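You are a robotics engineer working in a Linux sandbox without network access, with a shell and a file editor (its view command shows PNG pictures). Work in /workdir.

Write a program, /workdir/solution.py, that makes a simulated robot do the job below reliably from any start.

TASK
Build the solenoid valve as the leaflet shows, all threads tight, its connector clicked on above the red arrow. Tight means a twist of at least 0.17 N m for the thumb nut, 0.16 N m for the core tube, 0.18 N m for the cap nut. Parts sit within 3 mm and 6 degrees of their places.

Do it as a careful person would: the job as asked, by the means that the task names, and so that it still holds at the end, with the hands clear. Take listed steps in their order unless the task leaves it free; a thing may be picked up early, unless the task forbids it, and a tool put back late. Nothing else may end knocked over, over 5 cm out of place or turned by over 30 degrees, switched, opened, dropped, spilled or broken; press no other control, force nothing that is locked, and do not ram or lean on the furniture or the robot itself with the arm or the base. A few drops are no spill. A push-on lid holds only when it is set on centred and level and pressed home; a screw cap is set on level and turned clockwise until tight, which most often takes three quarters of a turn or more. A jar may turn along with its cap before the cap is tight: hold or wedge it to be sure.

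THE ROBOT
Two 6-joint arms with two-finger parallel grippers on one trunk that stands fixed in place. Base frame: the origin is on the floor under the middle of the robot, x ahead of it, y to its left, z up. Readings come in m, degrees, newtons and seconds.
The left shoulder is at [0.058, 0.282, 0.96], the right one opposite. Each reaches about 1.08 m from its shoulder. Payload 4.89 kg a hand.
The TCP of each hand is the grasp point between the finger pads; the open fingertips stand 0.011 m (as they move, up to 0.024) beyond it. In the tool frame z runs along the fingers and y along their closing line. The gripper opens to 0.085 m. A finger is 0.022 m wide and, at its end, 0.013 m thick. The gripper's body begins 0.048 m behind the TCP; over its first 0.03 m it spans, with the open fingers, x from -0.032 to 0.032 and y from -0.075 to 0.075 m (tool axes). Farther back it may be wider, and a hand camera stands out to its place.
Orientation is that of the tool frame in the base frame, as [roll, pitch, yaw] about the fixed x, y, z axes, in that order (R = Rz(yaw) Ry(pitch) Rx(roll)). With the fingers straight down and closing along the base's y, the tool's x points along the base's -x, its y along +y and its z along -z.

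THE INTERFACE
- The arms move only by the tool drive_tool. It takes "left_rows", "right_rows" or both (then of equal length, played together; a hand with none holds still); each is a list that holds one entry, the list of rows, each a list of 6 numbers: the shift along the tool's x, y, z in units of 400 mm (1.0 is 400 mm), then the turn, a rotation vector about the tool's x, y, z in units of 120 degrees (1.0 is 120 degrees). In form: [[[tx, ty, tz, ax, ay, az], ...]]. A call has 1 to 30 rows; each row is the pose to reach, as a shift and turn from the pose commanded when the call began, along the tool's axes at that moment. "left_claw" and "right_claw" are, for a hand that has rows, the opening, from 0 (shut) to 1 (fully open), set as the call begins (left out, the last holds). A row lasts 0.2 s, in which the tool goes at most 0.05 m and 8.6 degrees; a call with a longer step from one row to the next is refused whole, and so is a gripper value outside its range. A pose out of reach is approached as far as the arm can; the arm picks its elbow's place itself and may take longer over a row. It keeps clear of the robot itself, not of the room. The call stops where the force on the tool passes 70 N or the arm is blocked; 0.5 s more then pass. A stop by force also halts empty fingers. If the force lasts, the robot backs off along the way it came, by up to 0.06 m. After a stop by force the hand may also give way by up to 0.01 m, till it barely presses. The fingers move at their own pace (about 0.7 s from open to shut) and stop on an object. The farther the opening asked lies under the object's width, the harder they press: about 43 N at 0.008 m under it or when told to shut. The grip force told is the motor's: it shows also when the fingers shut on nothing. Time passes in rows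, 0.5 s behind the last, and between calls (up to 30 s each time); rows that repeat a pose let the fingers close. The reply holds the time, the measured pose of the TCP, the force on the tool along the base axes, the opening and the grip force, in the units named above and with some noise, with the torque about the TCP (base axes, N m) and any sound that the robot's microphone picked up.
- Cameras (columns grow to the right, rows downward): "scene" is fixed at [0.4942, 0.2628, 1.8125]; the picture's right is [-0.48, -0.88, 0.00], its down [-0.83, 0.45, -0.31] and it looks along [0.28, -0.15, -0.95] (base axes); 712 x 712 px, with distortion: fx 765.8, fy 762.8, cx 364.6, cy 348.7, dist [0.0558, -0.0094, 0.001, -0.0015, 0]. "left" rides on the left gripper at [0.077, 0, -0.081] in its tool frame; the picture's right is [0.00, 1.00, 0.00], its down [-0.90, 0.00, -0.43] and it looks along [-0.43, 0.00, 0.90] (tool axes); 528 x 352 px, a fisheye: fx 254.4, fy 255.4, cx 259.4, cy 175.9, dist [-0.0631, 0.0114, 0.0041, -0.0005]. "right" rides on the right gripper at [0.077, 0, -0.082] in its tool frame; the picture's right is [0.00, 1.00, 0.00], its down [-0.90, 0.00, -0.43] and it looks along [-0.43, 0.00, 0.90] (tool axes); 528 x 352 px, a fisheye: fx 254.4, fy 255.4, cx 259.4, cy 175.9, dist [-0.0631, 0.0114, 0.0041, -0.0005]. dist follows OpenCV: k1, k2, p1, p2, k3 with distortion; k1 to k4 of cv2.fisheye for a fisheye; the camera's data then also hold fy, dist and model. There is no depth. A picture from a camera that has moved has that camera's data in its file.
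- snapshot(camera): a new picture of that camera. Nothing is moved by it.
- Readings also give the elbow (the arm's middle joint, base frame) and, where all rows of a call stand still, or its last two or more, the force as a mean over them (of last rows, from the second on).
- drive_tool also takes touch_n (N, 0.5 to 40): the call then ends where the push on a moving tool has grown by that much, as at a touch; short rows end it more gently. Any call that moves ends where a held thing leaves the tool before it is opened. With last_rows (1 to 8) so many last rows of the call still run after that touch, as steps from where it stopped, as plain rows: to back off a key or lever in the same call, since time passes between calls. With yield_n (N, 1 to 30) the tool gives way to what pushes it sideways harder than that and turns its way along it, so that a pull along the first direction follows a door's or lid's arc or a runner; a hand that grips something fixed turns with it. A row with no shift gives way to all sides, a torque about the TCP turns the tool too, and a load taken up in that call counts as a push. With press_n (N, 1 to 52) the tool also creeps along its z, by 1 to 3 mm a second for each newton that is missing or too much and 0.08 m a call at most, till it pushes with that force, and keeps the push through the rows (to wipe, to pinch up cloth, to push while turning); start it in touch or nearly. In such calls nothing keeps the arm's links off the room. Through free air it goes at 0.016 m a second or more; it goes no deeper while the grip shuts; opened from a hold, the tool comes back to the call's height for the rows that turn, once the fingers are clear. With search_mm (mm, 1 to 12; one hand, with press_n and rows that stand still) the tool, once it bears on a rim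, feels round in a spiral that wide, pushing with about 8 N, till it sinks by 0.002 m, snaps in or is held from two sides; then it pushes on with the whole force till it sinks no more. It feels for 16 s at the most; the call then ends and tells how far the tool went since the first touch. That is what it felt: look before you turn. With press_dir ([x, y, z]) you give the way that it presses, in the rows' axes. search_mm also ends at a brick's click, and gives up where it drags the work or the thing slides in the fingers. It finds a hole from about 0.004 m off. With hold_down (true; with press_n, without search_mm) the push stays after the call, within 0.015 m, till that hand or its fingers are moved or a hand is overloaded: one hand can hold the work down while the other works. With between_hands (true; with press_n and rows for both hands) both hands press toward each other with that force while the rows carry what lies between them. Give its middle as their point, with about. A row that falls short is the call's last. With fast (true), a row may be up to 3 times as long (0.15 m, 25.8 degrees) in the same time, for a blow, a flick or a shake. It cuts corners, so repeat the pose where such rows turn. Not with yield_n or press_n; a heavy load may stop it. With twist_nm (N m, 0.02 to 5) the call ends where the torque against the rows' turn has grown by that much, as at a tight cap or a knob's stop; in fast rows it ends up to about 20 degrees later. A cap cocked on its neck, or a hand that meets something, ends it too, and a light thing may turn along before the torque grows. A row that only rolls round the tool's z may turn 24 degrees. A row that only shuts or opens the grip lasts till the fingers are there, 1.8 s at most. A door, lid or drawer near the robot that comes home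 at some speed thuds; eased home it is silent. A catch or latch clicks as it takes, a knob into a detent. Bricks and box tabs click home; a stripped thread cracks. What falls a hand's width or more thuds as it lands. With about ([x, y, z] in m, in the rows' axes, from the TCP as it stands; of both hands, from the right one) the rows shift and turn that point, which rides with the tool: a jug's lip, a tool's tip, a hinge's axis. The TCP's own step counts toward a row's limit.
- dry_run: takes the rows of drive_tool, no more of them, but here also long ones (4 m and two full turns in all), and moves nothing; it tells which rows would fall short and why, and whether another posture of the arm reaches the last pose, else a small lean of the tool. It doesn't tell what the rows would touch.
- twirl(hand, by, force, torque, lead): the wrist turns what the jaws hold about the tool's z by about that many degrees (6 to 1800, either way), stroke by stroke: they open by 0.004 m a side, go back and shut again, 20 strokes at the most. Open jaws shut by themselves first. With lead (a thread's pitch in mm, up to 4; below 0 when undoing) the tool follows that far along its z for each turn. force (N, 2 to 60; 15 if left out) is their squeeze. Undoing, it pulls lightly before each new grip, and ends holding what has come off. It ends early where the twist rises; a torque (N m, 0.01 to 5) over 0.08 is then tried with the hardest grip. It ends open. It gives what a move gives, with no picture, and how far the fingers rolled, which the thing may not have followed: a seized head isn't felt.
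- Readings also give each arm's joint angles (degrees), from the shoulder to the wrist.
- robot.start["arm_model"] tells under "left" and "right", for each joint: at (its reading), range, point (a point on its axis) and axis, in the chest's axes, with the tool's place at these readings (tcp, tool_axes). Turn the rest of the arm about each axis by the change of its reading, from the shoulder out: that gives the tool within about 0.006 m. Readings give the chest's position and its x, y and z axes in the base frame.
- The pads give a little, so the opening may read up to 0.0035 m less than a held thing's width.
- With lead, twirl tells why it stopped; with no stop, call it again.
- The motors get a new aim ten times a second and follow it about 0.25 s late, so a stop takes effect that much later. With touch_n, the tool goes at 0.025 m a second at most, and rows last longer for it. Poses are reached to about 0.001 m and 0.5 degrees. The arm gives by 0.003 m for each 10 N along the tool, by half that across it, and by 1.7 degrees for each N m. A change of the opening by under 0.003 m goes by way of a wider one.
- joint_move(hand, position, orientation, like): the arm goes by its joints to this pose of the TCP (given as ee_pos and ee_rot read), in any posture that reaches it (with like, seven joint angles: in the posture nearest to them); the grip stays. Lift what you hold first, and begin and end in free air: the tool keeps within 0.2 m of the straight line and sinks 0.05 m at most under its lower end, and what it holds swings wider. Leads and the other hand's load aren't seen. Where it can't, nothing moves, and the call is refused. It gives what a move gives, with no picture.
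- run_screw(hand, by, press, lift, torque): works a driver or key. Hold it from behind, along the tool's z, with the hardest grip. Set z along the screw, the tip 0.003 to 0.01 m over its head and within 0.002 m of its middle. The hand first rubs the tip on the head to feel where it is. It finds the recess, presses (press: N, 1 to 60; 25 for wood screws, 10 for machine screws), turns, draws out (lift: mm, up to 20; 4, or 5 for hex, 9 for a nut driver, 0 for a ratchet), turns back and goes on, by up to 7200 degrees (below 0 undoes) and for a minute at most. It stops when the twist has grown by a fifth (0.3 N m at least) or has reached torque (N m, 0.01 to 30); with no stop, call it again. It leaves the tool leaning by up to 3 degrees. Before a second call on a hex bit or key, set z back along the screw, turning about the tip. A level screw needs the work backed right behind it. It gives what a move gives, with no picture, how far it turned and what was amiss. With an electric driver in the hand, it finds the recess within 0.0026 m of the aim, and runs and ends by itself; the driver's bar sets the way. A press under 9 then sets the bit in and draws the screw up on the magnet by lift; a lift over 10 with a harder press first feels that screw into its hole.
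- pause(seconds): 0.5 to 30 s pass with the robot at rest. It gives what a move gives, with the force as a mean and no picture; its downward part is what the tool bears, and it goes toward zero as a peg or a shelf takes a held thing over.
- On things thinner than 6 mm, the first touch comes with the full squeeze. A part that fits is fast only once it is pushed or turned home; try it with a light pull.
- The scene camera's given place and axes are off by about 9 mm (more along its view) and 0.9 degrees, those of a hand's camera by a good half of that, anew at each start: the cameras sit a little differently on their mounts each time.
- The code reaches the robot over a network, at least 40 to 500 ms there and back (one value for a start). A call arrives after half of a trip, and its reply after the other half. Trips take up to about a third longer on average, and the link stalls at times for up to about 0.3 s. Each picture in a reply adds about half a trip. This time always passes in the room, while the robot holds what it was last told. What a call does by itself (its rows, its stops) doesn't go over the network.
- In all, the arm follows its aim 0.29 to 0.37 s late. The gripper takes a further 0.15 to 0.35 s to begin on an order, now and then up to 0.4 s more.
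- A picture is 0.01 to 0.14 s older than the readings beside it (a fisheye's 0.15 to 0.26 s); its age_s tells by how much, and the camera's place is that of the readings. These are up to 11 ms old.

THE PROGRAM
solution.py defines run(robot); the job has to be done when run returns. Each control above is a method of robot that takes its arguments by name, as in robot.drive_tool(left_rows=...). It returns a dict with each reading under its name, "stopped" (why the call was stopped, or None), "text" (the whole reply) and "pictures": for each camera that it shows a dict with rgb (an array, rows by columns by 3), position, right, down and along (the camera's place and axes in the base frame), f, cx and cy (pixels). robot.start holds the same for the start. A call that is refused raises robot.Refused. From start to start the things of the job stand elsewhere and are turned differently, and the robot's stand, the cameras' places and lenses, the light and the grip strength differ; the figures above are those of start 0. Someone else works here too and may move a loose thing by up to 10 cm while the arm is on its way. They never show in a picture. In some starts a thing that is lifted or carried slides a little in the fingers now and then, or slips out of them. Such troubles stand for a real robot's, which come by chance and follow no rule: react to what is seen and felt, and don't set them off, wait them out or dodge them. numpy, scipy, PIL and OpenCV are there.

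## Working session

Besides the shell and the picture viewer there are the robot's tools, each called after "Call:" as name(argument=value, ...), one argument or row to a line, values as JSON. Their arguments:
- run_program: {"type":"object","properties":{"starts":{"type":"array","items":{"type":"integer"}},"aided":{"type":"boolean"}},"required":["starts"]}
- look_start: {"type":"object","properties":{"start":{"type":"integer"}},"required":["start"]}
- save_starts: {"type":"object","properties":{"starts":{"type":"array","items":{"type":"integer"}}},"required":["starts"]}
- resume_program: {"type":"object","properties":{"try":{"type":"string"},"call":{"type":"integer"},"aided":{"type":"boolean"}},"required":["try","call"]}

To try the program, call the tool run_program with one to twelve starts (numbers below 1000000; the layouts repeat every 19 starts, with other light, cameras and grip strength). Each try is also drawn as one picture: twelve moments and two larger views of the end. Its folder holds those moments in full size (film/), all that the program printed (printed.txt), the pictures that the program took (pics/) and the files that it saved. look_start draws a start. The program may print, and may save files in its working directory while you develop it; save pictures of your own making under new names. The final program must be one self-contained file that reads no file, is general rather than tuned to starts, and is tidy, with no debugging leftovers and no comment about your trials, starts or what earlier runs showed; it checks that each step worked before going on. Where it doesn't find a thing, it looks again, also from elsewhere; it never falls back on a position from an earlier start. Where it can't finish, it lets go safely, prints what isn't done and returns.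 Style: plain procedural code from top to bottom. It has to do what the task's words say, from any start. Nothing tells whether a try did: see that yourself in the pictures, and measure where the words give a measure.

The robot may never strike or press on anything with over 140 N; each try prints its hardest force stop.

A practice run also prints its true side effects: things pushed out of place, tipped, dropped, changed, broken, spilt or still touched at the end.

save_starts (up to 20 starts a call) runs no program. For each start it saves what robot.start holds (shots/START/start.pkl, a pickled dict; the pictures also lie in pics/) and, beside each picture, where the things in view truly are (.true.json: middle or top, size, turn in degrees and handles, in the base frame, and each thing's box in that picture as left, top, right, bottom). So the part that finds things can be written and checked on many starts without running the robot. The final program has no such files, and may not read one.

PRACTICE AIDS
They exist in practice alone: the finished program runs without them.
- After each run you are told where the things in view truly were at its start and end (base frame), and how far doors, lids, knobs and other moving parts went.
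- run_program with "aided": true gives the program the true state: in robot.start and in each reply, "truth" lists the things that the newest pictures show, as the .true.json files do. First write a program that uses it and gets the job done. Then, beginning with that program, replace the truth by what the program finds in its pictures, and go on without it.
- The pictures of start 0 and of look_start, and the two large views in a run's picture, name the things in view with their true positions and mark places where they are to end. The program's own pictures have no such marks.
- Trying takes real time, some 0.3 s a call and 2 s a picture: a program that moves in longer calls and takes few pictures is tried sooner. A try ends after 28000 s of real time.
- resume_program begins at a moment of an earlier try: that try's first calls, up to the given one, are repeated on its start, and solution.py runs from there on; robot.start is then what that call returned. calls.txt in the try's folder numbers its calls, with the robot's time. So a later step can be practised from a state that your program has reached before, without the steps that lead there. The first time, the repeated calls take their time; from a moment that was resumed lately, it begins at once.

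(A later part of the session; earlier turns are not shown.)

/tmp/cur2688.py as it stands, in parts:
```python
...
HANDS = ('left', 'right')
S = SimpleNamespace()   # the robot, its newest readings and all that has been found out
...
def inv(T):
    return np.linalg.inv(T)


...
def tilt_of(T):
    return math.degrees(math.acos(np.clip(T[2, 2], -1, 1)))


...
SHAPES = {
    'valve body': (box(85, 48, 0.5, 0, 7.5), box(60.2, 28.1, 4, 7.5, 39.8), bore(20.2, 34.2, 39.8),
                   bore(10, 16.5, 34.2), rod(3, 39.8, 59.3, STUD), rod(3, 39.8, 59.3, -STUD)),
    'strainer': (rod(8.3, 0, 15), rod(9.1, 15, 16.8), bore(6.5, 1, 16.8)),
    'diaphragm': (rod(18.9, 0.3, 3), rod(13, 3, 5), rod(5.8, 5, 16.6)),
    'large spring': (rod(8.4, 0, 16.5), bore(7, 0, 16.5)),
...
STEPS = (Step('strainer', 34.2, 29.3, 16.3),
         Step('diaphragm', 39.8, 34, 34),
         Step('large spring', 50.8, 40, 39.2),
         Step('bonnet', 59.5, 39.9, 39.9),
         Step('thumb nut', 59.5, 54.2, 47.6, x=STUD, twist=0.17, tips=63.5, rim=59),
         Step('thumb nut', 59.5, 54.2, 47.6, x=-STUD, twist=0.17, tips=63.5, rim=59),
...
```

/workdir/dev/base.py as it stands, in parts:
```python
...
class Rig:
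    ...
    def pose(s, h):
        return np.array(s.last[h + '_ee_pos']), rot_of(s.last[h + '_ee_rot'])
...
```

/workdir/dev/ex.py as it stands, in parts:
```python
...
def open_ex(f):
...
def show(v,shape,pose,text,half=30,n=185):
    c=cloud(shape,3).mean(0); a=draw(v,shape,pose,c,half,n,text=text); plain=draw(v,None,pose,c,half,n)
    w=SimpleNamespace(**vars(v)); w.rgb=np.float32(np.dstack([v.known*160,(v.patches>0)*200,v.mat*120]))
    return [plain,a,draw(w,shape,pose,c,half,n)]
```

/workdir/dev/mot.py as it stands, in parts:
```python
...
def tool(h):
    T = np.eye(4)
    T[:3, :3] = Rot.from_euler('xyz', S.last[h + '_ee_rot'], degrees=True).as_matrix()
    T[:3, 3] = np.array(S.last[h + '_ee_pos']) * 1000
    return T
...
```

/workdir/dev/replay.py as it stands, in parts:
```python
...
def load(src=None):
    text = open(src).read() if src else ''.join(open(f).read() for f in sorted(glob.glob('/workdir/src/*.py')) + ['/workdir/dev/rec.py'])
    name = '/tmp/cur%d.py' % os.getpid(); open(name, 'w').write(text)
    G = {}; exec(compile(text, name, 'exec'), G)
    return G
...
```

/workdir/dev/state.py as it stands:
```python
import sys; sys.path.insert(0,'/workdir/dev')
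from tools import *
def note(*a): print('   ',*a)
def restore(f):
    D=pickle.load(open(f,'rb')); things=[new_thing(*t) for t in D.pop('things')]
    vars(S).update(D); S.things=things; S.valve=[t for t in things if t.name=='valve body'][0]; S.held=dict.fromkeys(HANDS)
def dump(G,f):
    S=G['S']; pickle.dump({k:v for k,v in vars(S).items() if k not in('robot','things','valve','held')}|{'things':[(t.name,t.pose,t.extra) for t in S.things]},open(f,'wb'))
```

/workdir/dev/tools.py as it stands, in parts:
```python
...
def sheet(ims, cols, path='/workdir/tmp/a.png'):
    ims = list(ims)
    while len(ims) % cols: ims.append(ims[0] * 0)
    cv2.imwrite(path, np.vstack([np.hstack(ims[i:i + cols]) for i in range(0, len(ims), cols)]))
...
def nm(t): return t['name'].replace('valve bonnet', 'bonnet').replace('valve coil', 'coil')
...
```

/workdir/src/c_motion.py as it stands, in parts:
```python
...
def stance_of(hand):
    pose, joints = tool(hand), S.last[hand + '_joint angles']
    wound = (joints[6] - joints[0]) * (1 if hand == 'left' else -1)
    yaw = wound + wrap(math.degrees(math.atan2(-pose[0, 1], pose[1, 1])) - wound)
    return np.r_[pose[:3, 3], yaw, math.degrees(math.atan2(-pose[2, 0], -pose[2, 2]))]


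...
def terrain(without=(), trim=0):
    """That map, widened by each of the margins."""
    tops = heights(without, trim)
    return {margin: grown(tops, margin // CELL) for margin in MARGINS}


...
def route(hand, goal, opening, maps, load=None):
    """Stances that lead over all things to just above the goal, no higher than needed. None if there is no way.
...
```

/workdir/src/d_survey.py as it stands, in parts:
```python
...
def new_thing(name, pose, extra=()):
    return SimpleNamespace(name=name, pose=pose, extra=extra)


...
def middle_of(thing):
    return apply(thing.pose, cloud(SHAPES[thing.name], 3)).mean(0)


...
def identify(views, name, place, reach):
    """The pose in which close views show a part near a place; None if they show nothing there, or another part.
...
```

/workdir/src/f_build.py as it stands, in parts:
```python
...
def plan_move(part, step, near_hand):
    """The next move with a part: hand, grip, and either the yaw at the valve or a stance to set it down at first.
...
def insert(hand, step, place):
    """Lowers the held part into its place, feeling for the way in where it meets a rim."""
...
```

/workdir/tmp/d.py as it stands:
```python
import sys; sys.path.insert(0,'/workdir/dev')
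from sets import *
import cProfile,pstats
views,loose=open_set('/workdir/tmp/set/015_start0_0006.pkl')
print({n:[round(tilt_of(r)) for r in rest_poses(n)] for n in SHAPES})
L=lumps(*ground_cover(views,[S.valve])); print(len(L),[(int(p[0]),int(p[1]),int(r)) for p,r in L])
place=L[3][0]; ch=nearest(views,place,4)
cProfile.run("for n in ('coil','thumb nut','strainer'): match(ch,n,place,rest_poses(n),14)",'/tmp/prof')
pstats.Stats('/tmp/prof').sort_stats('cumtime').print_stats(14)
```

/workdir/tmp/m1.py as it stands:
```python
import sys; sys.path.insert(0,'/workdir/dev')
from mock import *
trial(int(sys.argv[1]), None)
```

```bash
cd /workdir; cat dev/mock.py; cat tmp/m2.py; cat dev/scramble.py; cat dev/replay.py; cat dev/load.py
```

```text
"""A crude stand-in for the robot, to shake out logic errors."""
import sys, json, pickle, time, math, cv2, numpy as np, traceback
sys.path.insert(0, '/workdir/dev')
import replay
from scipy.spatial.transform import Rotation
from types import SimpleNamespace as NS
COL = {'valve body': (200, 160, 70), 'strainer': (190, 190, 185), 'diaphragm': (35, 35, 35), 'large spring': (170, 170, 175), 'bonnet': (205, 165, 75), 'thumb nut': (180, 180, 185),
       'plunger': (160, 160, 170), 'small spring': (170, 170, 175), 'core tube': (200, 190, 150), 'coil': (40, 40, 45), 'coil ring': (50, 50, 50), 'cap nut': (190, 60, 50), 'connector': (45, 45, 45)}
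EDGE=[-606,-550,-703,-603,-591,-587,-706,-600,-700,-685,-602,-654,-560,-556,-646,-604,-697,-565,-542]
NOM = np.eye(4); NOM[:3, :3] = np.array([[0, 1, 0], [-.9022, 0, -.4313], [-.4313, 0, .9022]]).T; NOM[:3, 3] = [77.2, 0, -81.5]
class Mock:
    class Refused(Exception): pass
    def __init__(self, G, k, seed=0):
        self.G = g = NS(**G); self.edge = EDGE[k]; self.rng = np.random.default_rng(seed + k)
        st = pickle.load(open('/workdir/shots/%d/start.pkl' % k, 'rb')); T = json.load(open('/workdir/shots/%d/pics/000_scene.true.json' % k))['things']
        self.things = []
        for t in T:
            n = t['name'].replace('valve bonnet', 'bonnet').replace('valve coil', 'coil')
            if n in g.SHAPES:
                self.things.append(NS(name=n, built=None, pose=g.frame(np.r_[np.array(t['centre'][:2]) * 1000, 740], (0, 0, t['yaw'])) @ g.frame((0, {'connector': 5.5, 'coil': 13.5}.get(n, 0), 0))))
        self.valve = [t for t in self.things if t.name == 'valve body'][0]
        self.tool = {}; self.yaw = {}; self.gap = {}; self.held = {}; self.t = 0; self.st = st; self.events = {}; self.hook = None; self.carries = 0
        self.mount = {h: g.frame(self.rng.normal(0, 2.5, 3), self.rng.normal(0, 0.3, 3)) for h in g.HANDS}
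        for h in g.HANDS:
            P = g.frame(np.array(st[h + '_ee_pos']) * 1000); P[:3, :3] = Rotation.from_euler('xyz', st[h + '_ee_rot'], degrees=True).as_matrix()
            self.tool[h] = P; self.yaw[h] = math.degrees(math.atan2(-P[0, 1], P[1, 1])); self.gap[h] = 85.; self.held[h] = None
        self.start = dict(st, **self.reply())
    def say(self, *a):
        key = ' '.join(map(str, a[:3]))
        if self.events.get(key, -99) < self.t - 20: print('   MOCK [%d]' % getattr(getattr(self.G.S, 'robot', None), 'n', 0), *a)
        self.events[key] = self.t
    def reply(self, stopped=None, text=''):
        r = {'t': round(self.t, 1), 'stopped': stopped, 'text': text + ('\nstopped: ' + stopped if stopped else ''), 'pictures': {}}
        for h, P in self.tool.items():
            r.update({h + '_ee_pos': np.round(P[:3, 3] / 1000, 4).tolist(), h + '_ee_rot': np.round(Rotation.from_matrix(P[:3, :3]).as_euler('xyz', degrees=True), 1).tolist(), h + '_finger_gap': self.gap[h] / 1000, h + '_finger_force': 0,
                      h + '_contact_force': [0, 0, 0], h + '_wrist_torque': [0, 0, 0], h + '_joint angles': [0] * 6 + [self.yaw[h] * (1 if h == 'left' else -1)]})
        return r
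    def settle(self, part):
        g = self.G; part.built = None
        rel = g.inv(self.valve.pose) @ part.pose
        for s in g.STEPS:
            if s.name == part.name and g.apart(rel[:3, 3], (s.x, s.y)) < 2.5 and rel[2, 3] < s.stop + 3 and g.tilt_of(rel) < 5:
                part.built = s; part.pose = self.valve.pose @ g.frame((s.x, s.y, s.stop if s.tips else s.seat), (0, 0, g.yaw_of(rel))); part.rel = g.inv(self.valve.pose) @ part.pose
                return
        mid = g.apply(part.pose, g.cloud(g.SHAPES[part.name], 3)); drop = mid[:, 2].min() - 740; mid = mid.mean(0)
        if drop > 3: self.say('dropped', part.name, 'by %.0f' % drop)
        tilt = g.tilt_of(part.pose); rest = min(g.rest_poses(part.name), key=lambda p: abs(g.tilt_of(p) - tilt))
        if g.tilt_of(rest) < 5: part.pose = g.frame(np.r_[mid[:2], 740], (0, 0, g.yaw_of(part.pose))) @ g.frame(-np.r_[g.cloud(g.SHAPES[part.name], 3).mean(0)[:2], 0])
        else: part.pose = g.frame(np.r_[mid[:2], 740], (0, 0, math.degrees(math.atan2(part.pose[1, 2], part.pose[0, 2]) - math.atan2(rest[1, 2], rest[0, 2])))) @ rest
    def claw(self, h, want):
        g = self.G
        if want > self.gap[h]:
            if self.held[h]: part, self.held[h] = self.held[h][0], None; self.settle(part)
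            self.gap[h] = want; return
        if self.held[h]: return
        best = None
        for t in self.things:
            P = g.apply(g.inv(self.tool[h]) @ t.pose, g.cloud(g.SHAPES[t.name], 1.0)); tip = g.tip_reach(max(want, 10))
            P = P[(abs(P[:, 0]) < 11) & (P[:, 2] < tip) & (P[:, 2] > tip - 37) & (abs(P[:, 1]) < self.gap[h] / 2)]
            if len(P) and np.ptp(P[:, 1]) > want and (best is None or np.ptp(P[:, 1]) > best[0]): best = (np.ptp(P[:, 1]), t, (P[:, 1].max() + P[:, 1].min()) / 2)
        if best:
            w, t, y = best; rel = g.frame((0, -y, 0)) @ g.inv(self.tool[h]) @ t.pose; self.held[h] = (t, rel); self.gap[h] = w - 0.2; t.built = None; t.pose = self.tool[h] @ rel; self.carries += 1
        else: self.gap[h] = want
    def blocked(self, h, P):
        g = self.G
        if self.held[h]:
            part, rel = self.held[h]; pose = P @ rel; loc = g.inv(self.valve.pose) @ pose
            if g.apply(pose, g.cloud(g.SHAPES[part.name], 3))[:, 2].min() < 739: return True
            for s in g.STEPS:
                if s.name == part.name and g.apart(loc[:3, 3], (s.x, s.y)) < 4 and loc[2, 3] < s.stop - 0.8: return True
    def check(self, h):
        g = self.G; P = self.tool[h]
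        pts = g.apply(P, g.cloud(g.hand_shape(self.gap[h] + 0.6), 4))
        if pts[:, 2].min() < 739.5: self.say('hand', h, 'in table')
        if ((pts[:, 0] > 1120 + (pts[:, 2] - 740) / 1.9) & (pts[:, 2] < 1005)).any(): self.say('hand', h, 'in leaflet')
        if self.held[h]: load = g.apply(self.held[h][0].pose, g.cloud(g.SHAPES[self.held[h][0].name], 3))
        for t in self.things:
            if self.held[h] and t is self.held[h][0]: continue
            if g.norm(t.pose[:3, 3] - P[:3, 3]) < 260:
                if g.inside(g.SHAPES[t.name], g.apply(g.inv(t.pose), pts), 0.8).any(): self.say('hand', h, 'hits ' + t.name)
                if self.held[h] and not t.built and t is not self.valve and g.inside(g.SHAPES[t.name], g.apply(g.inv(t.pose), load), 0.5).any(): self.say('load', h, 'hits ' + t.name)
        other = self.tool[g.HANDS[h == 'left']]
        if g.apart(other[:3, 3], P[:3, 3]) < 200: self.say('hands', 'near', 'each other')
    def drive_tool(self, **kw):
        g = self.G; stopped = None; text = ''
        for h in g.HANDS:
            if h + '_rows' not in kw: continue
            rows = kw[h + '_rows'][0]; assert 1 <= len(rows) <= 30, len(rows)
            Ts = [np.eye(4)] + [g.frame(np.array(r[:3]) * 400, np.array(r[3:]) * 120) for r in rows]
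            for a, b in zip(Ts, Ts[1:]):
                d = g.inv(a) @ b; rv = Rotation.from_matrix(d[:3, :3]).as_rotvec(degrees=True)
                if g.norm(d[:3, 3]) > 50 or g.norm(rv) > (24 if g.norm(rv[:2]) < 0.01 and g.norm(d[:3, 3]) < 0.01 else 8.6): raise self.Refused('step too long %s %s' % (d[:3, 3], rv))
            if h + '_claw' in kw: self.claw(h, kw[h + '_claw'] * 85)
            P0 = self.tool[h].copy(); self.t += 0.7 + 0.2 * len(rows)
            if 'press_n' in kw:
                if self.held[h] and self.held[h][0].name == 'connector' and kw['press_n'] > 12:
                    text = 'heard: snap'; part, rel = self.held[h]; self.tool[h][2, 3] -= part.pose[2, 3] - 740 - 86.6; part.pose = self.tool[h] @ rel
                continue
            for a, b in zip(Ts, Ts[1:]):
                d = g.inv(a) @ b; n = max(1, math.ceil(g.norm(d[:3, 3]) / (0.5 if 'touch_n' in kw else 12)))
                for i in range(1, n + 1):
                    P = P0 @ a @ g.frame(d[:3, 3] * i / n, Rotation.from_matrix(d[:3, :3]).as_rotvec(degrees=True) * i / n)
                    if P[2, 3] < self.tool[h][2, 3] - 0.1 and self.blocked(h, P):
                        stopped = 'the force on the tool changed by as much as was asked'
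                        if 'touch_n' not in kw: self.say('crash', h, '')
                        break
                    yaw = self.yaw[h] + g.wrap(math.degrees(math.atan2(-P[0, 1], P[1, 1])) - self.yaw[h])
                    lean = math.degrees(math.atan2(-P[2, 0], -P[2, 2]))
                    if hasattr(g.S, 'shoulder') and g.wrist_joints(h, np.r_[P[:3, 3], yaw, lean], -3) is None: self.say('out of reach', h, '', P[:3, 3], yaw, lean)
                    self.tool[h] = P; self.yaw[h] = yaw
                    if self.held[h]:
                        self.held[h][0].pose = P @ self.held[h][1]
                        for t in self.things:
                            if t.built: t.pose = self.valve.pose @ t.rel
                    if 'touch_n' not in kw or i == n: self.check(h)
                if stopped: break
                if self.hook and self.held[h]:
                    stopped = self.hook(self, h)
                    if stopped: break
            if len(rows) > 1 and not stopped and g.norm(Ts[-1][:2, 3]) > 0.01: self.tool[h][:2, 3] += self.rng.normal(0, 0.2, 2)
        return self.reply(stopped, text)
    def twirl(self, hand, by, lead=0, torque=0, force=15):
        g = self.G; self.t += 30; P = self.tool[hand]
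        for t in self.things:
            if t.built and t.built.tips and g.apart(t.pose[:3, 3], P[:3, 3]) < 3 and abs(P[2, 3] - 24 - 740 - t.built.tips) < 6:
                d = min(by / 360 * lead if by > 0 else by / 360 * abs(lead), t.pose[2, 3] - 740 - t.built.seat); t.pose[2, 3] -= d; t.rel[2, 3] -= d; P[2, 3] -= d; self.gap[hand] = g.grip_width(t) + 12
                if t.name == 'cap nut' and d and t.pose[2, 3] - 740 - t.built.seat < 0.01:
                    c = [c for c in self.things if c.name == 'coil'][0]; c.rel = c.rel @ g.frame(turn=(0, 0, -3.5)); c.pose = self.valve.pose @ c.rel
                r = self.reply('the twist at the wrist rose to the torque asked for' if t.pose[2, 3] - 740 - t.built.seat < 0.01 else None); r['fingers rolled'] = d * 360
                return r
        self.gap[hand] = 0.2
        return self.reply('the grip shut on nothing')
    def pause(self, seconds): self.t += seconds; return self.reply()
    def snapshot(self, camera):
        g = self.G; h = camera; self.t += 0.3; given = self.tool[h] @ NOM; eye = given @ self.mount[h]; E = g.inv(eye); K = 2
        v = NS(dist=np.array([-0.0631, 0.0114, 0.0041, -0.0005]), focal=np.array([254.4, 255.4]) * K, centre=(np.array([259.4, 175.9]) + 0.5) * K - 0.5)
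        if not hasattr(Mock, 'rays'):
            u = np.stack(np.meshgrid(np.arange(528.), np.arange(352.)), -1); d = (u - (259.4, 175.9)) / (254.4, 255.4); r = g.norm(d) + 1e-9; a = r.copy(); k = v.dist
            for _ in range(8): a = r / (1 + a ** 2 * (k[0] + a ** 2 * (k[1] + a ** 2 * (k[2] + a ** 2 * k[3]))))
            Mock.rays = np.dstack([d / r[..., None] * np.sin(a)[..., None], np.cos(a)])
        R = Mock.rays @ eye[:3, :3].T; s = (740 - eye[2, 3]) / np.minimum(R[..., 2], -1e-3); X = eye[:3, 3] + R * s[..., None]
        img = np.where(((X[..., 0] > 570) & (X[..., 0] < 1120) & (X[..., 1] < 680) & (X[..., 1] > self.edge))[..., None], np.uint8([70, 125, 100]), np.uint8([190, 170, 150])); img = cv2.resize(img, None, fx=K, fy=K)
        def poly(P, col):
            Q = g.apply(E, P)
            if (Q[:, 2] > 0.3 * g.norm(Q)).all(): cv2.fillConvexPoly(img, cv2.convexHull(np.int32(g.pixels(v, Q) * 16)), [float(c) for c in np.clip(col, 0, 255)], shift=4)
        def paint(shape, pose, col):
            e = g.apply(g.inv(pose), eye[:3, 3]); up = e[2] > max(p[6] for p in shape) / 2
            for i, p in sorted(enumerate(shape), key=lambda ip: (ip[1][6] + 0.1 * (ip[1][7] < 0) - 0.0001 * math.dist(ip[1][:2], e[:2])) * (1 if up else -1)):
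                rim = g.outline(p, 2)[0]; ends = [g.apply(pose, np.c_[rim, np.full(len(rim), z)]) for z in p[5:7]]
                if p[7] > 0: poly(np.vstack(ends), np.array(col) * (0.6 + 0.07 * i) - 5)
                if e[2] > p[6] or e[2] < p[5]: poly(ends[int(e[2] > p[6])], (np.array(col) * (1 + 0.1 * (i % 2)) + 25) * (1 if p[7] > 0 else 0.35))
        for t in sorted(self.things, key=lambda t: -g.apart((self.valve if t.built else t).pose[:3, 3], eye[:3, 3]) + (t.built.seat / 1000 if t.built else 0) + 1000 * any(x and x[0] is t for x in self.held.values())):
            if t.built and t.built.name in ('strainer',) and any(o.built and o.name == 'diaphragm' for o in self.things): continue
            paint(g.SHAPES[t.name], t.pose, COL[t.name])
            if t is self.valve and g.apply(g.inv(t.pose), eye[:3, 3])[1] < -20: poly(g.apply(t.pose, np.array([(-8, -33, 7.5), (8, -33, 7.5), (0, -46, 7.5)])), (200, 30, 30))
        for side in (-1, 1):
            tip = g.tip_reach(self.gap[h]); b = g.box(11, 6.5, 1, tip - 40, tip, 0, side * (self.gap[h] / 2 + 6.5)); rim = g.outline(b, 3)[0]
            poly(g.apply(self.tool[h], np.vstack([np.c_[rim, np.full(len(rim), z)] for z in b[5:7]])), (30, 30, 30))
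        img = cv2.GaussianBlur(cv2.resize(img, None, fx=1 / K, fy=1 / K, interpolation=cv2.INTER_AREA), (0, 0), 0.5)
        r = self.reply(); r['pictures'] = {h: dict(rgb=img, position=given[:3, 3] / 1000, right=given[:3, 0], down=given[:3, 1], along=given[:3, 2], f=254.4, fy=255.4, cx=259.4, cy=175.9, dist=v.dist)}
        r['truth'] = [dict(name={'bonnet': 'valve bonnet', 'coil': 'valve coil'}.get(t.name, t.name), centre=g.apply(t.pose, np.array([0, -{'connector': 5.5, 'coil': 13.5}.get(t.name, 0), 0])) / 1000, yaw=g.yaw_of(t.pose), tilt=g.tilt_of(t.pose), foot_top_z=[t.pose[2, 3] / 1000]) for t in self.things]
        return r
def trial(k, show=('TROUBLE', 'drag'), hook=None, prepare=None, seed=0):
    G = replay.load(); m = Mock(G, k, seed); m.hook = hook; t0 = time.time()
    if prepare: prepare(m)
    like, could = G['likeness'], G['could_be']; G['colour_fit'] = lambda *a: 1.0
    def near(name, p): return any(t.name == name and G['apart'](t.pose[:3, 3], p) < (70 if name in ('valve body', 'bonnet', 'coil') else 25) for t in m.things)
    G['has_bright_rim'] = lambda v, pose: near('strainer', pose[:3, 3])
    G['could_be'] = lambda v, place, names: [n for n in names if near(n, place)]
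    G['OUT'] = lambda a, text: (show is None or a[0] in show or ' restage ' in text) and print('  [%d]' % G['S'].robot.n, text)
    try: G['_run'](G['Spy'](m, False))
    except BaseException: print(traceback.format_exc()[-1200:])
    print('layout', k, 'built', sum(bool(t.built) for t in m.things), 'calls', G['S'].robot.n, 't %.0f' % m.t, 'cpu %.0f' % (time.time() - t0), flush=True)
    return G, m
if __name__ == '__main__':
    for k in sys.argv[1:]:
        if k != '-v': trial(int(k), None if '-v' in sys.argv else ('TROUBLE', 'drag'))
import sys; sys.path.insert(0,'/workdir/dev')
import mock, replay, glob, resource
from mock import *
text=''.join(open(f).read() for f in sorted(glob.glob('/workdir/src/*.py'))+['/workdir/dev/rec.py','/workdir/tmp/scr.py'])
import os; N='/tmp/m2_%d.py'%os.getpid(); open(N,'w').write(text)
L=replay.load; replay.load=lambda: L(N)
def prep(m): m.start['truth']=m.snapshot('left')['truth']
trial(int(sys.argv[1]), ('TROUBLE','drag','NOTOPPLE','STOOD','found','tighten'), prepare=prep)
print(resource.getrusage(0).ru_maxrss//1024)
VALVES = %s
SCRAMBLE = %s
_plain = _run
def topple(name):
    step = [s for s in STEPS if s.name == name][0]
    part = [t for t in S.things if t.name == name][0]
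    maps = terrain([part]); offers = []
    for hand in HANDS:
        for yaw in grip_yaws(part):
            for lean in (-45, -35):
                stance, worth = grip_at(part, yaw, lean)
                space = worth > 1 and room(hand, stance, opening_for(part), maps)
                end = stance + (0, 0, 22, 0, 72)
                if space and all(wrist_joints(hand, s, 5) is not None for s in (stance + (0, 0, 40, 0, 0), end)) and room(hand, end, 40, maps) >= 4:
                    offers.append((worth + 3 * math.log(space), hand, stance, end))
    _, hand, stance, end = max(offers, key=lambda o: o[0])
    take(hand, part, stance)
    shift(hand, (0, 0, 25), 8)
    end[2] = stance[2] + 25
    follow(hand, resampled(np.array([stance_of(hand), end]), 10, 7)[1:])
    low = apply(tool(hand) @ part.in_tool, cloud(SHAPES[name], 3))[:, 2].min() - S.table
    shift(hand, (0, 0, -min(low - 8, tool(hand)[2, 3] - S.table - 33)), 4, touch_n=4)
    let_go(hand); shift(hand, (0, 0, 60), 15)
    part.pose = landing(name, part.pose)
def _run(robot):
    body = [t for t in robot.start['truth'] if t['name'] == 'valve body'][0]
    layout = int(np.argmin([math.dist(body['centre'][:2], v) for v in VALVES]))
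    if layout not in SCRAMBLE: return _plain(robot)
    begin(robot); survey()
    for name in SCRAMBLE[layout]:
        try: topple(name)
        except (Trouble, robot.Refused, ValueError, IndexError) as e: note('NOTOPPLE', name, e); make_safe()
    S.troubles = 1
    for name in SCRAMBLE[layout]:
        step = [s for s in STEPS if s.name == name][0]
        for attempt in range(3):
            if S.last['t'] > 2400: return
            try:
                if S.troubles: survey()
                if name == 'thumb nut': S.things = [t for t in S.things if t.name != name] + sorted((t for t in S.things if t.name == name), key=lambda t: -tilt_of(t.pose))[:1]
                hand, yaw = fetch(step); part = S.held[hand]
                note('STOOD', name, _true(name, part.pose[:3, 3]))
                let_go(hand); S.troubles = 0
                break
            except (Trouble, robot.Refused) as e:
                note('TROUBLE', name, e); S.troubles += 1; make_safe()
"""replay(run, upto=None, src=None): runs the code against a recorded try; returns its globals."""
import sys, glob, os, pickle, time, cv2, numpy as np
class Stop(BaseException): pass
def records(run):
    out = []
    for name in sorted(glob.glob('/workdir/runs/%s/calls*.pkl' % run)):
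        with open(name, 'rb') as f:
            while True:
                try: out.append(pickle.load(f))
                except (EOFError, pickle.UnpicklingError): break
    return out
def decoded(r):
    r = dict(r); r['pictures'] = {c: dict(p, rgb=cv2.imdecode(p['rgb'], 1)) for c, p in r.get('pictures', {}).items()}
    return r
class Tape:
    class Refused(Exception): pass
    def __init__(self, run, upto):
        self.recs = records(run); self.start = decoded(self.recs[0][2]); self.i = 0; self.upto = upto or 10 ** 9; self.warned = 0
    def __getattr__(self, name):
        def call(**kw):
            self.i += 1
            if self.i >= len(self.recs) or self.i > self.upto: raise Stop('end of tape at %d' % self.i)
            n, k, r = self.recs[self.i]
            if n != name or set(k) != set(kw): raise Stop('diverged at %d: %s %s vs %s %s' % (self.i, name, list(kw), n, list(k)))
            for key in k:
                if 'rows' in key and abs(np.array(k[key][0][-1]) - kw[key][0][-1]).max() > 0.02 and self.warned < 3:
                    self.warned += 1; print('rows differ at', self.i)
            if 'refused' in r: raise self.Refused(r['refused'])
            return decoded(r)
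        return call
def load(src=None):
    text = open(src).read() if src else ''.join(open(f).read() for f in sorted(glob.glob('/workdir/src/*.py')) + ['/workdir/dev/rec.py'])
    name = '/tmp/cur%d.py' % os.getpid(); open(name, 'w').write(text)
    G = {}; exec(compile(text, name, 'exec'), G)
    return G
def replay(run, upto=None, src=None, G=None, show=True):
    G = G or load(src)
    if show: G['OUT'] = lambda a, text: print('[%d]' % G['S'].robot.n, text)
    try: G['_run'](G['Spy'](Tape(run, upto), False))
    except Stop as e: print(e)
    return G
if __name__ == '__main__':
    replay(sys.argv[1], int(sys.argv[2]) if len(sys.argv) > 2 else None)
import json,glob,cv2,numpy as np,os
def load_pic(p):
    d=json.load(open(p[:-4]+'.json'))
    d={k:(np.array(v) if isinstance(v,list) else v) for k,v in d.items()}
    d['rgb']=cv2.imread(p)[...,::-1].copy(); d['cam']=p[:-4].split('_')[-1]; d['file']=p
    return d
def load_run(run):
    L=sorted(glob.glob(run+'/pics/*.png'),key=lambda p:int(os.path.basename(p).split('_')[0]))
    return [load_pic(p) for p in L if not os.path.basename(p).startswith('000')]
```

```bash
cd /workdir; export OMP_NUM_THREADS=1; (timeout 560 python3 tmp/m1.py 11 > tmp/o1.txt 2>&1 &) ; cat > tmp/x.py <<'E'
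import sys; sys.path.insert(0,'/workdir/dev')
from state import *
import time
restore('/workdir/tmp/s30.pkl'); S.tried=[]
print(S.done, STEPS[S.done])
part=[t for t in S.things if t.name==STEPS[S.done].name][0]
t=time.time()
try: print(plan_move(part,STEPS[S.done],None))
except Trouble as e: print(e)
print(time.time()-t)
restore('/workdir/tmp/s36_584.pkl'); S.tried=[]
print(S.done, STEPS[S.done], [stance_of(h) for h in HANDS])
E
python3 tmp/x.py; cat dev/tools.py | head -40; cat dev/surv.py | head -40
```

```text
6 Step(name='plunger', mouth=69.5, stop=61.9, seat=61.9, x=0, y=0, twist=0, tips=0, rim=0)
('right', array([1085.3 , -259.66,  773.18, -150.  ,  -57.  ]), None, array([ 912.  , -333.86,  773.46, -120.  ,  -57.  ]))
3.6640491485595703
8 Step(name='core tube', mouth=108.3, stop=66.1, seat=62, x=0, y=0, twist=0.16, tips=90, rim=67.5) [array([429. , 381.2, 980.9,  -0.3,  -0.1]), array([ 710.  , -398.8 ,  840.2 ,  -99.73,   15.  ])]
import sys, glob, json, os, pickle, time
sys.path.insert(0, '/workdir/dev')
from load import *
def source(*names):
    return ''.join(open(f).read() for f in sorted(glob.glob('/workdir/src/*.py')) if not names or os.path.basename(f)[0] in names)
exec(compile(source(), 'sol', 'exec'), globals())
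np.set_printoptions(precision=2, suppress=True, linewidth=200)
NOM = np.eye(4); NOM[:3, :3] = np.array([[0, 1, 0], [-.9022, 0, -.4313], [-.4313, 0, .9022]]).T; NOM[:3, 3] = [77.2, 0, -81.5]
S.mount = {h: np.eye(4) for h in HANDS}; S.table = 740; S.wall = -600
def V(pic):
    tool = pic.get('tool')
    if tool is None:
        G = np.eye(4); G[:3, :3] = np.array([pic['right'], pic['down'], pic['along']]).T; G[:3, 3] = np.array(pic['position']) * 1000; tool = G @ inv(NOM)
    v = make_view(pic['cam'], pic, tool, pic.get('gap', 85))
    v.pic = pic
    return v
def draw(v, shape, pose, centre=(0, 0, 0), half=30, n=300, cover=(), text=None):
    T = inv(camera(v)); c = apply(T @ pose, np.array(centre, float)); d = c / norm(c)
    r = np.cross([0, 1, 0], d); r /= norm(r); dn = np.cross(d, r); r, dn = -r, -dn
    g = np.linspace(-half, half, n)
    im = sample(v.rgb, pixels(v, c + g[None, :, None] * r + g[:, None, None] * dn), cv2.INTER_CUBIC).clip(0, 255)
    im = (255 * (im / 255) ** 0.7).astype(np.uint8)[..., ::-1].copy()
    if shape:
        Q = apply(T, model_edges(v, shape, pose, 1.8, cover)[0])
        Q = Q * (norm(c) / (Q @ d))[:, None] - c
        for a, b in zip(Q @ r, Q @ dn): cv2.circle(im, (int(((a + half) / 2 / half * (n - 1)) * 16), int(((b + half) / 2 / half * (n - 1)) * 16)), 12, (0, 0, 255), -1, cv2.LINE_AA, 4)
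    if text: cv2.putText(im, text, (2, 12), 0, 0.42, (0, 255, 255), 1, cv2.LINE_AA)
    return im
def sheet(ims, cols, path='/workdir/tmp/a.png'):
    ims = list(ims)
    while len(ims) % cols: ims.append(ims[0] * 0)
    cv2.imwrite(path, np.vstack([np.hstack(ims[i:i + cols]) for i in range(0, len(ims), cols)]))
def views_of(run):
    out = []
    with open(glob.glob('/workdir/runs/%s*/views.pkl' % run)[0], 'rb') as f:
        while True:
            try: p = pickle.load(f)
            except EOFError: return out
            p['rgb'] = cv2.imdecode(p['rgb'], 1); out.append(p)
def nm(t): return t['name'].replace('valve bonnet', 'bonnet').replace('valve coil', 'coil')
"""Pulls the sweeps out of recorded tries."""
import sys; sys.path.insert(0,'/workdir/dev')
from tools import *
import replay, re
def note(*a): pass
def snaps(run):
    R = replay.records(run); out = {}; last = R[0][2]
    for i, (n, k, r) in enumerate(R):
        if n == 'snapshot':
            h = k['camera']; S.last = last
            out[i] = dict(r['pictures'][h], cam=h, tool=tool(h), gap=gap(h), truth=r.get('truth'), n=i)
        elif 't' in r: last = r
    return out
def view(p):
    p = dict(p); p['rgb'] = cv2.imdecode(p['rgb'], 1); return V(p)
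def notes(run, word):
    return [(int(m.group(1)), m.group(2)) for m in (re.match(r'# \[(\d+) \d+s\] (.*)', l) for l in open('/workdir/runs/%s/log.txt' % run)) if m and m.group(2).startswith(word)]
def bird(views):
    ground = np.float32(GROUND + (0, 0, S.table)); tot = np.zeros(GROUND.shape[:2] + (3,)); w = 1e-6
    for v in views:
        uv, ok = in_sight(v, ground); ray = camera(v)[:3, 3] - ground; k = ok * (ray[..., 2] / norm(ray)) ** 12
        tot += sample(v.rgb, uv) * k[..., None]; w = w + k
    return np.uint8(tot / w[..., None])[..., ::-1]
```

```bash
cd /workdir; export OMP_NUM_THREADS=1; cat > tmp/x.py <<'E'
import sys; sys.path.insert(0,'/workdir/dev')
from state import *
import time
restore('/workdir/tmp/s36_584.pkl'); S.tried=[]
for t in S.things: print(t.name,t.pose[:3,3],tilt_of(t.pose))
part=[t for t in S.things if t.name=='core tube'][0]
part.in_tool=inv(tool('right'))@part.pose
t=time.time()
p=route('right',np.array([711.59,-398.84,797,10,-15]),19,terrain([part]),part); print(p, time.time()-t)
E
python3 tmp/x.py; ls tmp/ex | head -5; cat dev/ex4.py | head -30
```

```text
valve body [833.51  53.57 739.15] 0.0
coil ring [ 835.74 -260.72  740.  ] 0.0
coil [ 903.94 -180.67  740.  ] 0.0
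cap nut [ 912.44 -382.    740.  ] 0.0
connector [ 817.43 -172.95  740.  ] 0.0
core tube [ 709.62 -399.19  740.04] 0.0
[[ 710.   -398.8   866.18  -99.73   15.  ]
 [ 700.63 -391.48  866.18  -99.73   15.  ]
 [ 691.27 -384.15  866.18  -99.73   15.  ]
 [ 681.9  -376.83  866.18  -99.73   15.  ]
 [ 672.53 -369.5   866.18  -99.73   15.  ]
 [ 663.17 -362.18  866.18  -99.73   15.  ]
 [ 653.8  -354.85  866.18  -99.73   15.  ]
 [ 644.43 -347.53  866.18  -99.73   15.  ]
 [ 635.07 -340.2   866.18  -99.73   15.  ]
 [ 625.7  -332.88  866.18  -99.73   15.  ]
 [ 616.33 -325.56  866.18  -99.73   15.  ]
 [ 607.6  -318.72  866.2   -99.34   14.9 ]
 [ 607.67 -318.73  866.61  -93.61   13.33]
 [ 607.75 -318.74  866.95  -87.87   11.76]
 [ 607.83 -318.75  867.22  -82.14   10.19]
 [ 607.91 -318.76  867.41  -76.4     8.62]
 [ 607.98 -318.77  867.52  -70.67    7.06]
 [ 608.06 -318.78  867.56  -64.93    5.49]
 [ 608.14 -318.79  867.56  -59.2     3.92]
 [ 608.21 -318.8   867.56  -53.47    2.35]
 [ 608.29 -318.81  867.56  -47.73    0.78]
 [ 608.37 -318.82  867.56  -42.     -0.78]
 [ 608.44 -318.83  867.56  -36.26   -2.35]
 [ 608.52 -318.84  867.56  -30.53   -3.92]
 [ 608.6  -318.85  867.56  -24.79   -5.49]
 [ 608.68 -318.86  867.56  -19.06   -7.06]
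 [ 608.75 -318.87  867.56  -13.32   -8.62]
 [ 608.83 -318.88  867.56   -7.59  -10.19]
 [ 608.91 -318.89  867.56   -1.85  -11.76]
 [ 608.98 -318.9   867.56    3.88  -13.33]
 [ 609.06 -318.91  867.56    9.62  -14.9 ]
 [ 617.82 -325.73  867.56   10.    -15.  ]
 [ 627.19 -333.04  867.56   10.    -15.  ]
 [ 636.57 -340.35  867.56   10.    -15.  ]
 [ 645.95 -347.67  870.94   10.    -15.  ]
 [ 655.33 -354.98  884.94   10.    -15.  ]
 [ 664.7  -362.29  898.94   10.    -15.  ]
 [ 674.08 -369.6   898.94   10.    -15.  ]
 [ 683.46 -376.91  897.35   10.    -15.  ]
 [ 692.84 -384.22  892.42   10.    -15.  ]
 [ 702.21 -391.53  887.17   10.    -15.  ]
 [ 711.59 -398.84  873.17   10.    -15.  ]] 0.4557981491088867
016_start27_0072.pkl
016_start27_0082.pkl
016_start27_0100.pkl
016_start27_0118.pkl
016_start27_0129.pkl
def run(robot):
    S.robot = robot; S.last = robot.start
    tr = robot.start['truth']
    out = {}
    move('left', [500, 450, 1050], 0)
    move('right', [500, -450, 1050], 0)
    for h in ('left',):
        for i, t in enumerate(tr + [dict(name='cream', centre=[0.654, -0.17, 0.745], foot_top_z=[0.74, 0.755])]):
            c = np.array(t['centre']) * 1000; top = t['foot_top_z'][1] * 1000
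            if h == 'right' or i == 10 or (i and (c[1] > 100) != (h == 'left')): continue
            z = max(top + 22, 775); L = []
            move(h, [c[0], c[1], 870], 0)
            if i == 0 and h == 'right': c[:2] -= [10, 15]
            for y in ((-90, 0, 90, 160) if i != 11 else (-60, 0, 130)):
                zz = z + (25 if i in (0, 4) else 0)
                move(h, [c[0], c[1], zz], y, hold=2); L.append(snap(h))
            move(h, [c[0], c[1], 850], 140)
            if i:
                move(h, [c[0] + 72 * math.cos(math.radians(140)), c[1] + 72 * math.sin(math.radians(140)), max(z, 805)], 140, hold=2); L.append(snap(h))
            move(h, [c[0], c[1], 870], 0)
            move(h, [c[0] - 15, c[1], 870], 0, -45)
            move(h, [c[0] - 15, c[1], max(top + 20, 800)], 0, -45, hold=2); L.append(snap(h))
            move(h, [c[0] - 15, c[1], 870], 0, -45)
            out[t['name'], h] = L
        p = [600, 250 if h == 'left' else -60]
        p = [760, 260] if h == 'left' else [720, -330]
        move(h, p + [870], 0)
        for claw in (0, 20, 40):
            move(h, p + [770], 0, claw=claw, hold=5)
            shift(h, [0, 0, -28], step=1, touch_n=3); show(h, 'touch %d' % claw)
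```

```bash
cd /workdir; export OMP_NUM_THREADS=1; cat > tmp/x1.py <<'E'
import sys; sys.path.insert(0,'/workdir/dev')
from ex import *
import surv, tools
ims=[]; t0=time.time()
last=[None]
def nt(*a): last[0]=a
identify.__globals__['note']=nt
for i,f in enumerate(sorted(glob.glob('/workdir/tmp/ex/*.pkl'))):
    D=pickle.load(open(f,'rb'))
    lying=[t for t in D['truth'] if nm(t)==D['name'] and t['tilt']>10]
    if not lying and i%3: continue
    r=open_ex(f)
    if not r: continue
    name,views,place,t=r
    S.sweeps=2; S.done=[s.name for s in STEPS].index(name) if name!='valve body' else 0
    t1=time.time(); pose=identify(views,name,place,12)
    a=last[0]
    print(os.path.basename(f)[:-4],name,'tilt',round(t['tilt']),'->',None if pose is None else (round(tilt_of(pose)), np.round(middle_of(new_thing(name,pose))[:2]-place[:2],1)),'w %.0f sup %.2f col %.2f'%a[2:5],np.round(a[5]),'%.1fs'%(time.time()-t1),flush=True)
    if pose is not None and t['tilt']>10: ims+=show(views[0],SHAPES[name],pose,os.path.basename(f)[9:-4],n=150)[:2]+show(views[1],SHAPES[name],pose,name,n=150)[:2]
sheet(ims,12)
E
timeout 550 python3 tmp/x1.py; cat tmp/o1.txt | tail -5
```

```text
016_start27_0072 strainer tilt 0 -> (0, array([-0.5,  0.6])) w 108 sup 0.80 col 0.95 [ 10.   3.  39. -12.  45.  16.   1.  -4.] 1.5s
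016_start27_0118 large spring tilt 0 -> (0, array([-0.7, -0.5])) w 60 sup 0.52 col 0.99 [-17.   7. -20.   4.  -6.] 1.0s
016_start27_0160 bonnet tilt 0 -> (0, array([-0.7, -0.5])) w 428 sup 0.75 col 0.86 [] 3.7s
016_start27_0256 plunger tilt 0 -> (0, array([0.4, 0.5])) w 83 sup 0.70 col 1.00 [ -6.  16. -15.] 0.9s
016_start27_0326 coil tilt 0 -> (0, array([-1.8, -1.7])) w 289 sup 0.87 col 0.83 [] 3.8s
016_start27_0413 connector tilt 0 -> (0, array([1.8, 3.5])) w 133 sup 0.74 col 0.87 [] 2.4s
016_start29_0138 large spring tilt 0 -> (0, array([0.1, 0.3])) w 27 sup 0.33 col 0.97 [-28.  18.   8.  -9.] 0.8s
016_start29_0229 thumb nut tilt 0 -> (0, array([-0.7, -0.2])) w 75 sup 0.65 col 0.87 [ -2.   8.  -3. -12.  -5. -44.] 1.5s
018_start20_0096 diaphragm tilt 0 -> (0, array([-1.1,  0.5])) w 275 sup 0.87 col 0.97 [ 46.  28. -16.] 1.4s
018_start20_0166 thumb nut tilt 0 -> (0, array([-0.7,  0.8])) w 45 sup 0.41 col 0.95 [-14. -14.  -1. -36. -19.] 1.6s
018_start20_0270 small spring tilt 0 -> (0, array([1.2, 0.6])) w 43 sup 0.49 col 1.00 [-8.] 0.3s
018_start20_0336 coil tilt 0 -> (0, array([ 1.1, -2.8])) w 335 sup 0.76 col 1.00 [] 3.2s
018_start20_0400 cap nut tilt 0 -> (0, array([1.4, 0.1])) w 90 sup 0.56 col 0.78 [] 0.7s
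018_start29_0095 strainer tilt 0 -> (0, array([0.3, 0.5])) w 102 sup 0.71 col 0.90 [-22.   9. -21.  38. -41. -24.  37.  15.  -5.  -9.] 2.9s
018_start29_0158 bonnet tilt 0 -> (0, array([-0.8, -0.4])) w 431 sup 0.68 col 0.90 [] 4.2s
018_start29_0243 thumb nut tilt 0 -> (0, array([0.6, 0.7])) w 69 sup 0.55 col 0.85 [  4.   9.  -9. -29. -11. -37.] 1.9s
018_start29_0372 small spring tilt 0 -> (0, array([0.1, 0.1])) w 35 sup 0.46 col 0.96 [-7.] 0.3s
018_start29_0451 coil ring tilt 0 -> (0, array([-0.2,  0.2])) w 161 sup 0.81 col 0.80 [] 0.3s
018_start29_0521 connector tilt 0 -> (0, array([-2. ,  3.5])) w 118 sup 0.67 col 0.92 [] 1.6s
018_start30_0100 diaphragm tilt 0 -> (0, array([0.1, 0.4])) w 333 sup 0.89 col 0.93 [117.  40.  13.] 1.6s
018_start30_0180 large spring tilt 0 -> (0, array([-0.6,  0.7])) w 20 sup 0.41 col 0.47 [-27.   8. -30. -21.  -4.] 0.7s
018_start30_0236 large spring tilt 90 -> (90, array([-0.7, -0.2])) w 40 sup 0.44 col 0.98 [-16.   2. -25.  -1.  -5.] 0.7s
018_start30_0250 large spring tilt 0 -> (0, array([-1.2, -0.4])) w 35 sup 0.37 col 1.00 [-29.  -4.  13. -34.  -2. -14.] 0.7s
018_start30_0318 thumb nut tilt 0 -> (0, array([0.1, 0.2])) w 43 sup 0.41 col 0.88 [ -6.   5. -10. -29. -22. -43.] 1.6s
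018_start35_0071 strainer tilt 0 -> (0, array([ 0.6, -0.3])) w 105 sup 0.71 col 0.98 [-42.  -4.  -7.  18. -39. -25.  39.  -9.  -2.   4.] 2.5s
018_start35_0123 large spring tilt 0 -> (0, array([-0.4,  0.6])) w 33 sup 0.37 col 0.97 [-28.   5. -15. -10.] 0.8s
018_start35_0198 thumb nut tilt 0 -> (0, array([-0.1,  0.4])) w 91 sup 0.67 col 0.99 [-11.   3.  -7. -11.  -8. -42.] 1.4s
018_start35_0270 core tube tilt 0 -> (0, array([-0.5, -0.8])) w 167 sup 0.72 col 0.85 [ 41.  45. -15.] 1.2s
018_start35_0343 cap nut tilt 0 -> (0, array([ 0.2, -1.1])) w 104 sup 0.64 col 0.90 [-3.] 0.7s
018_start36_0109 diaphragm tilt 0 -> (0, array([0.4, 0.1])) w 292 sup 0.90 col 0.93 [ 83.  42. -13.] 1.3s
018_start36_0279 bonnet tilt 0 -> (0, array([0.2, 0.5])) w 524 sup 0.76 col 0.93 [] 3.0s
018_start36_0373 thumb nut tilt 180 -> (180, array([-0.4, -0.5])) w 83 sup 0.54 col 0.98 [ -0.  15.  14.  -7.   7. -44.] 1.4s
018_start36_0432 thumb nut tilt 0 -> (0, array([0.6, 0.5])) w 78 sup 0.66 col 0.90 [ -1.  -9. -17. -52.] 1.3s
018_start36_0471 thumb nut tilt 180 -> (180, array([0.4, 0.1])) w 60 sup 0.53 col 0.63 [-14.  21. -35. -11. -43.] 1.8s
018_start36_0483 thumb nut tilt 180 -> (90, array([-9.7, 12.1])) w 14 sup 0.33 col 0.49 [-19.  -2. -22. -15. -34.] 1.6s
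018_start36_0494 thumb nut tilt 0 -> (0, array([ 0.2, -0.5])) w 73 sup 0.82 col 0.61 [3. 0.] 0.8s
018_start36_0584 core tube tilt 0 -> (0, array([ 0.6, -1.2])) w 156 sup 0.51 col 0.98 [38.] 0.5s
018_start36_0675 core tube tilt 0 -> (0, array([0.4, 0. ])) w 177 sup 0.58 col 0.90 [  4.  37. -48.] 1.3s
018_start36_0774 coil ring tilt 0 -> (0, array([0. , 0.2])) w 189 sup 0.77 col 1.00 [] 0.3s
018_start36_0821 cap nut tilt 0 -> (0, array([1.2, 0.2])) w 89 sup 0.52 col 0.87 [] 0.4s
018_start38_0142 plunger tilt 90 -> (90, array([ 1.5, -0.5])) w 120 sup 0.79 col 0.99 [-10.   7. -11. -33. -36.] 1.2s
018_start38_0197 plunger tilt 90 -> (90, array([-0.7,  0. ])) w 104 sup 0.76 col 0.91 [ -7.  24. -55. -37.] 1.2s
018_start38_0232 plunger tilt 90 -> (90, array([-0.8, -0.3])) w 104 sup 0.76 col 0.92 [-10.  25. -64. -25.] 0.8s
018_start38_0268 thumb nut tilt 61 -> (61, array([-1.4, -0.7])) w 38 sup 0.41 col 0.84 [-22. -16.  -8. -13. -40.] 1.4s
018_start38_0289 thumb nut tilt 0 -> (0, array([-0.7,  0.1])) w 81 sup 0.70 col 0.86 [ -4.  -2.  -9. -39.] 1.3s
018_start38_0299 core tube tilt 99 -> (98, array([-2. ,  9.6])) w 186 sup 0.62 col 0.95 [-11.  -7. -23.] 1.4s
018_start38_0321 large spring tilt 90 -> (90, array([-0.6, -0.4])) w 70 sup 0.55 col 0.99 [-38.  -2.  -1. -41. -14. -19.] 0.9s
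018_start38_0333 large spring tilt 0 -> (0, array([-0.4, -0.1])) w 60 sup 0.50 col 1.00 [-24.  -1.  16.  -6. -19.] 0.7s
018_start42_0218 strainer tilt 90 -> (90, array([0. , 0.9])) w 42 sup 0.45 col 0.87 [-22.  -7.   9. -26.  13. -16.  -1. -10.] 1.6s
018_start42_0239 strainer tilt 180 -> (0, array([0.3, 0.4])) w 111 sup 0.75 col 0.99 [ 13. -14.  40. -22. -17.  47.   7.   2.  10.] 1.8s
018_start42_0257 small spring tilt 180 -> (0, array([-0.3,  0.2])) w 57 sup 0.59 col 0.97 [-28.] 0.6s
018_start42_0268 thumb nut tilt 0 -> (0, array([0.1, 0.9])) w 68 sup 0.63 col 0.83 [ 11.  -8.  -6. -29.] 1.7s
018_start42_0369 cap nut tilt 90 -> (90, array([ 1. , -0.2])) w 59 sup 0.43 col 0.94 [] 0.6s
018_start42_0390 cap nut tilt 180 -> (180, array([-0.2,  0.2])) w 69 sup 0.69 col 0.75 [-1.] 0.6s
018_start42_0402 cap nut tilt 90 -> (90, array([ 0.7, -0.7])) w 73 sup 0.59 col 0.66 [] 0.4s
018_start42_0414 cap nut tilt 180 -> (180, array([ 0.2, -0.7])) w 81 sup 0.74 col 0.81 [] 0.3s
018_start42_0427 cap nut tilt 90 -> (90, array([0.5, 0.3])) w 78 sup 0.51 col 0.92 [] 0.5s
018_start42_0479 cap nut tilt 180 -> (180, array([-0.1, -0.4])) w 59 sup 0.74 col 0.60 [5.] 0.6s
018_start42_0490 cap nut tilt 90 -> (90, array([ 1.3, -0.5])) w 62 sup 0.45 col 0.90 [] 0.5s
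018_start42_0502 cap nut tilt 0 -> (0, array([ 0., -1.])) w 99 sup 0.66 col 0.82 [] 0.5s
018_start44_0180 diaphragm tilt 0 -> (0, array([-0.2, -0.3])) w 318 sup 0.85 col 0.94 [62. 20. 10.] 2.6s
018_start44_0200 large spring tilt 90 -> (90, array([ 0.6, -0.5])) w 43 sup 0.46 col 0.98 [-13.  -9. -24.   1. -10.] 1.2s
018_start44_0212 large spring tilt 0 -> (0, array([ 0.8, -0.2])) w 53 sup 0.47 col 0.96 [-23.  13. -21.  -4.  -5.] 1.3s
018_start44_0223 thumb nut tilt 61 -> (61, array([1.6, 0.1])) w 24 sup 0.34 col 0.79 [-27. -16. -20. -20. -40.] 1.6s
018_start44_0235 thumb nut tilt 0 -> (0, array([-0.5,  0.5])) w 95 sup 0.73 col 0.94 [ -3. -10.  -5.  -7. -35.] 2.0s
018_start45_0145 connector tilt 0 -> (0, array([-2.5,  2. ])) w 126 sup 0.62 col 0.97 [] 2.8s
018_start45_0165 strainer tilt 90 -> (90, array([-0.1,  0.8])) w 40 sup 0.47 col 0.97 [  1. -28.  -3. -30.  16. -10.  -4. -13.] 1.2s
018_start45_0187 strainer tilt 0 -> (0, array([-0.8,  1.2])) w 113 sup 0.75 col 0.99 [ 11. -17.  38. -23.  43.  19.   1.   3.] 0.9s
018_start45_0211 plunger tilt 90 -> (90, array([-1.5, -0.4])) w 123 sup 0.83 col 0.96 [-14.  18. -33. -28.] 1.4s
018_start45_0226 plunger tilt 0 -> (0, array([0.6, 0.3])) w 89 sup 0.61 col 0.94 [-17.  10. -38.] 1.5s
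  [258] seen coil 0.74 [ 931.33 -143.64  740.  ] -20 0 <true [ 932. -143.  740.] yaw -20 tilt 0>
  [258] seen small spring 0.73 [ 800.14 -272.11  740.  ] 0 0 <true [ 800. -272.  740.] yaw -19 tilt 0>
  [258] seen connector 0.59 [ 984.05 -275.73  740.  ] 59 0 <true [ 984. -275.  740.] yaw 59 tilt 0>
  [264] examined plunger 143.87 0.62 1.0 [] 
  [264] searched plunger [1098.3  -252.91  740.  ] 59.43 True 
```

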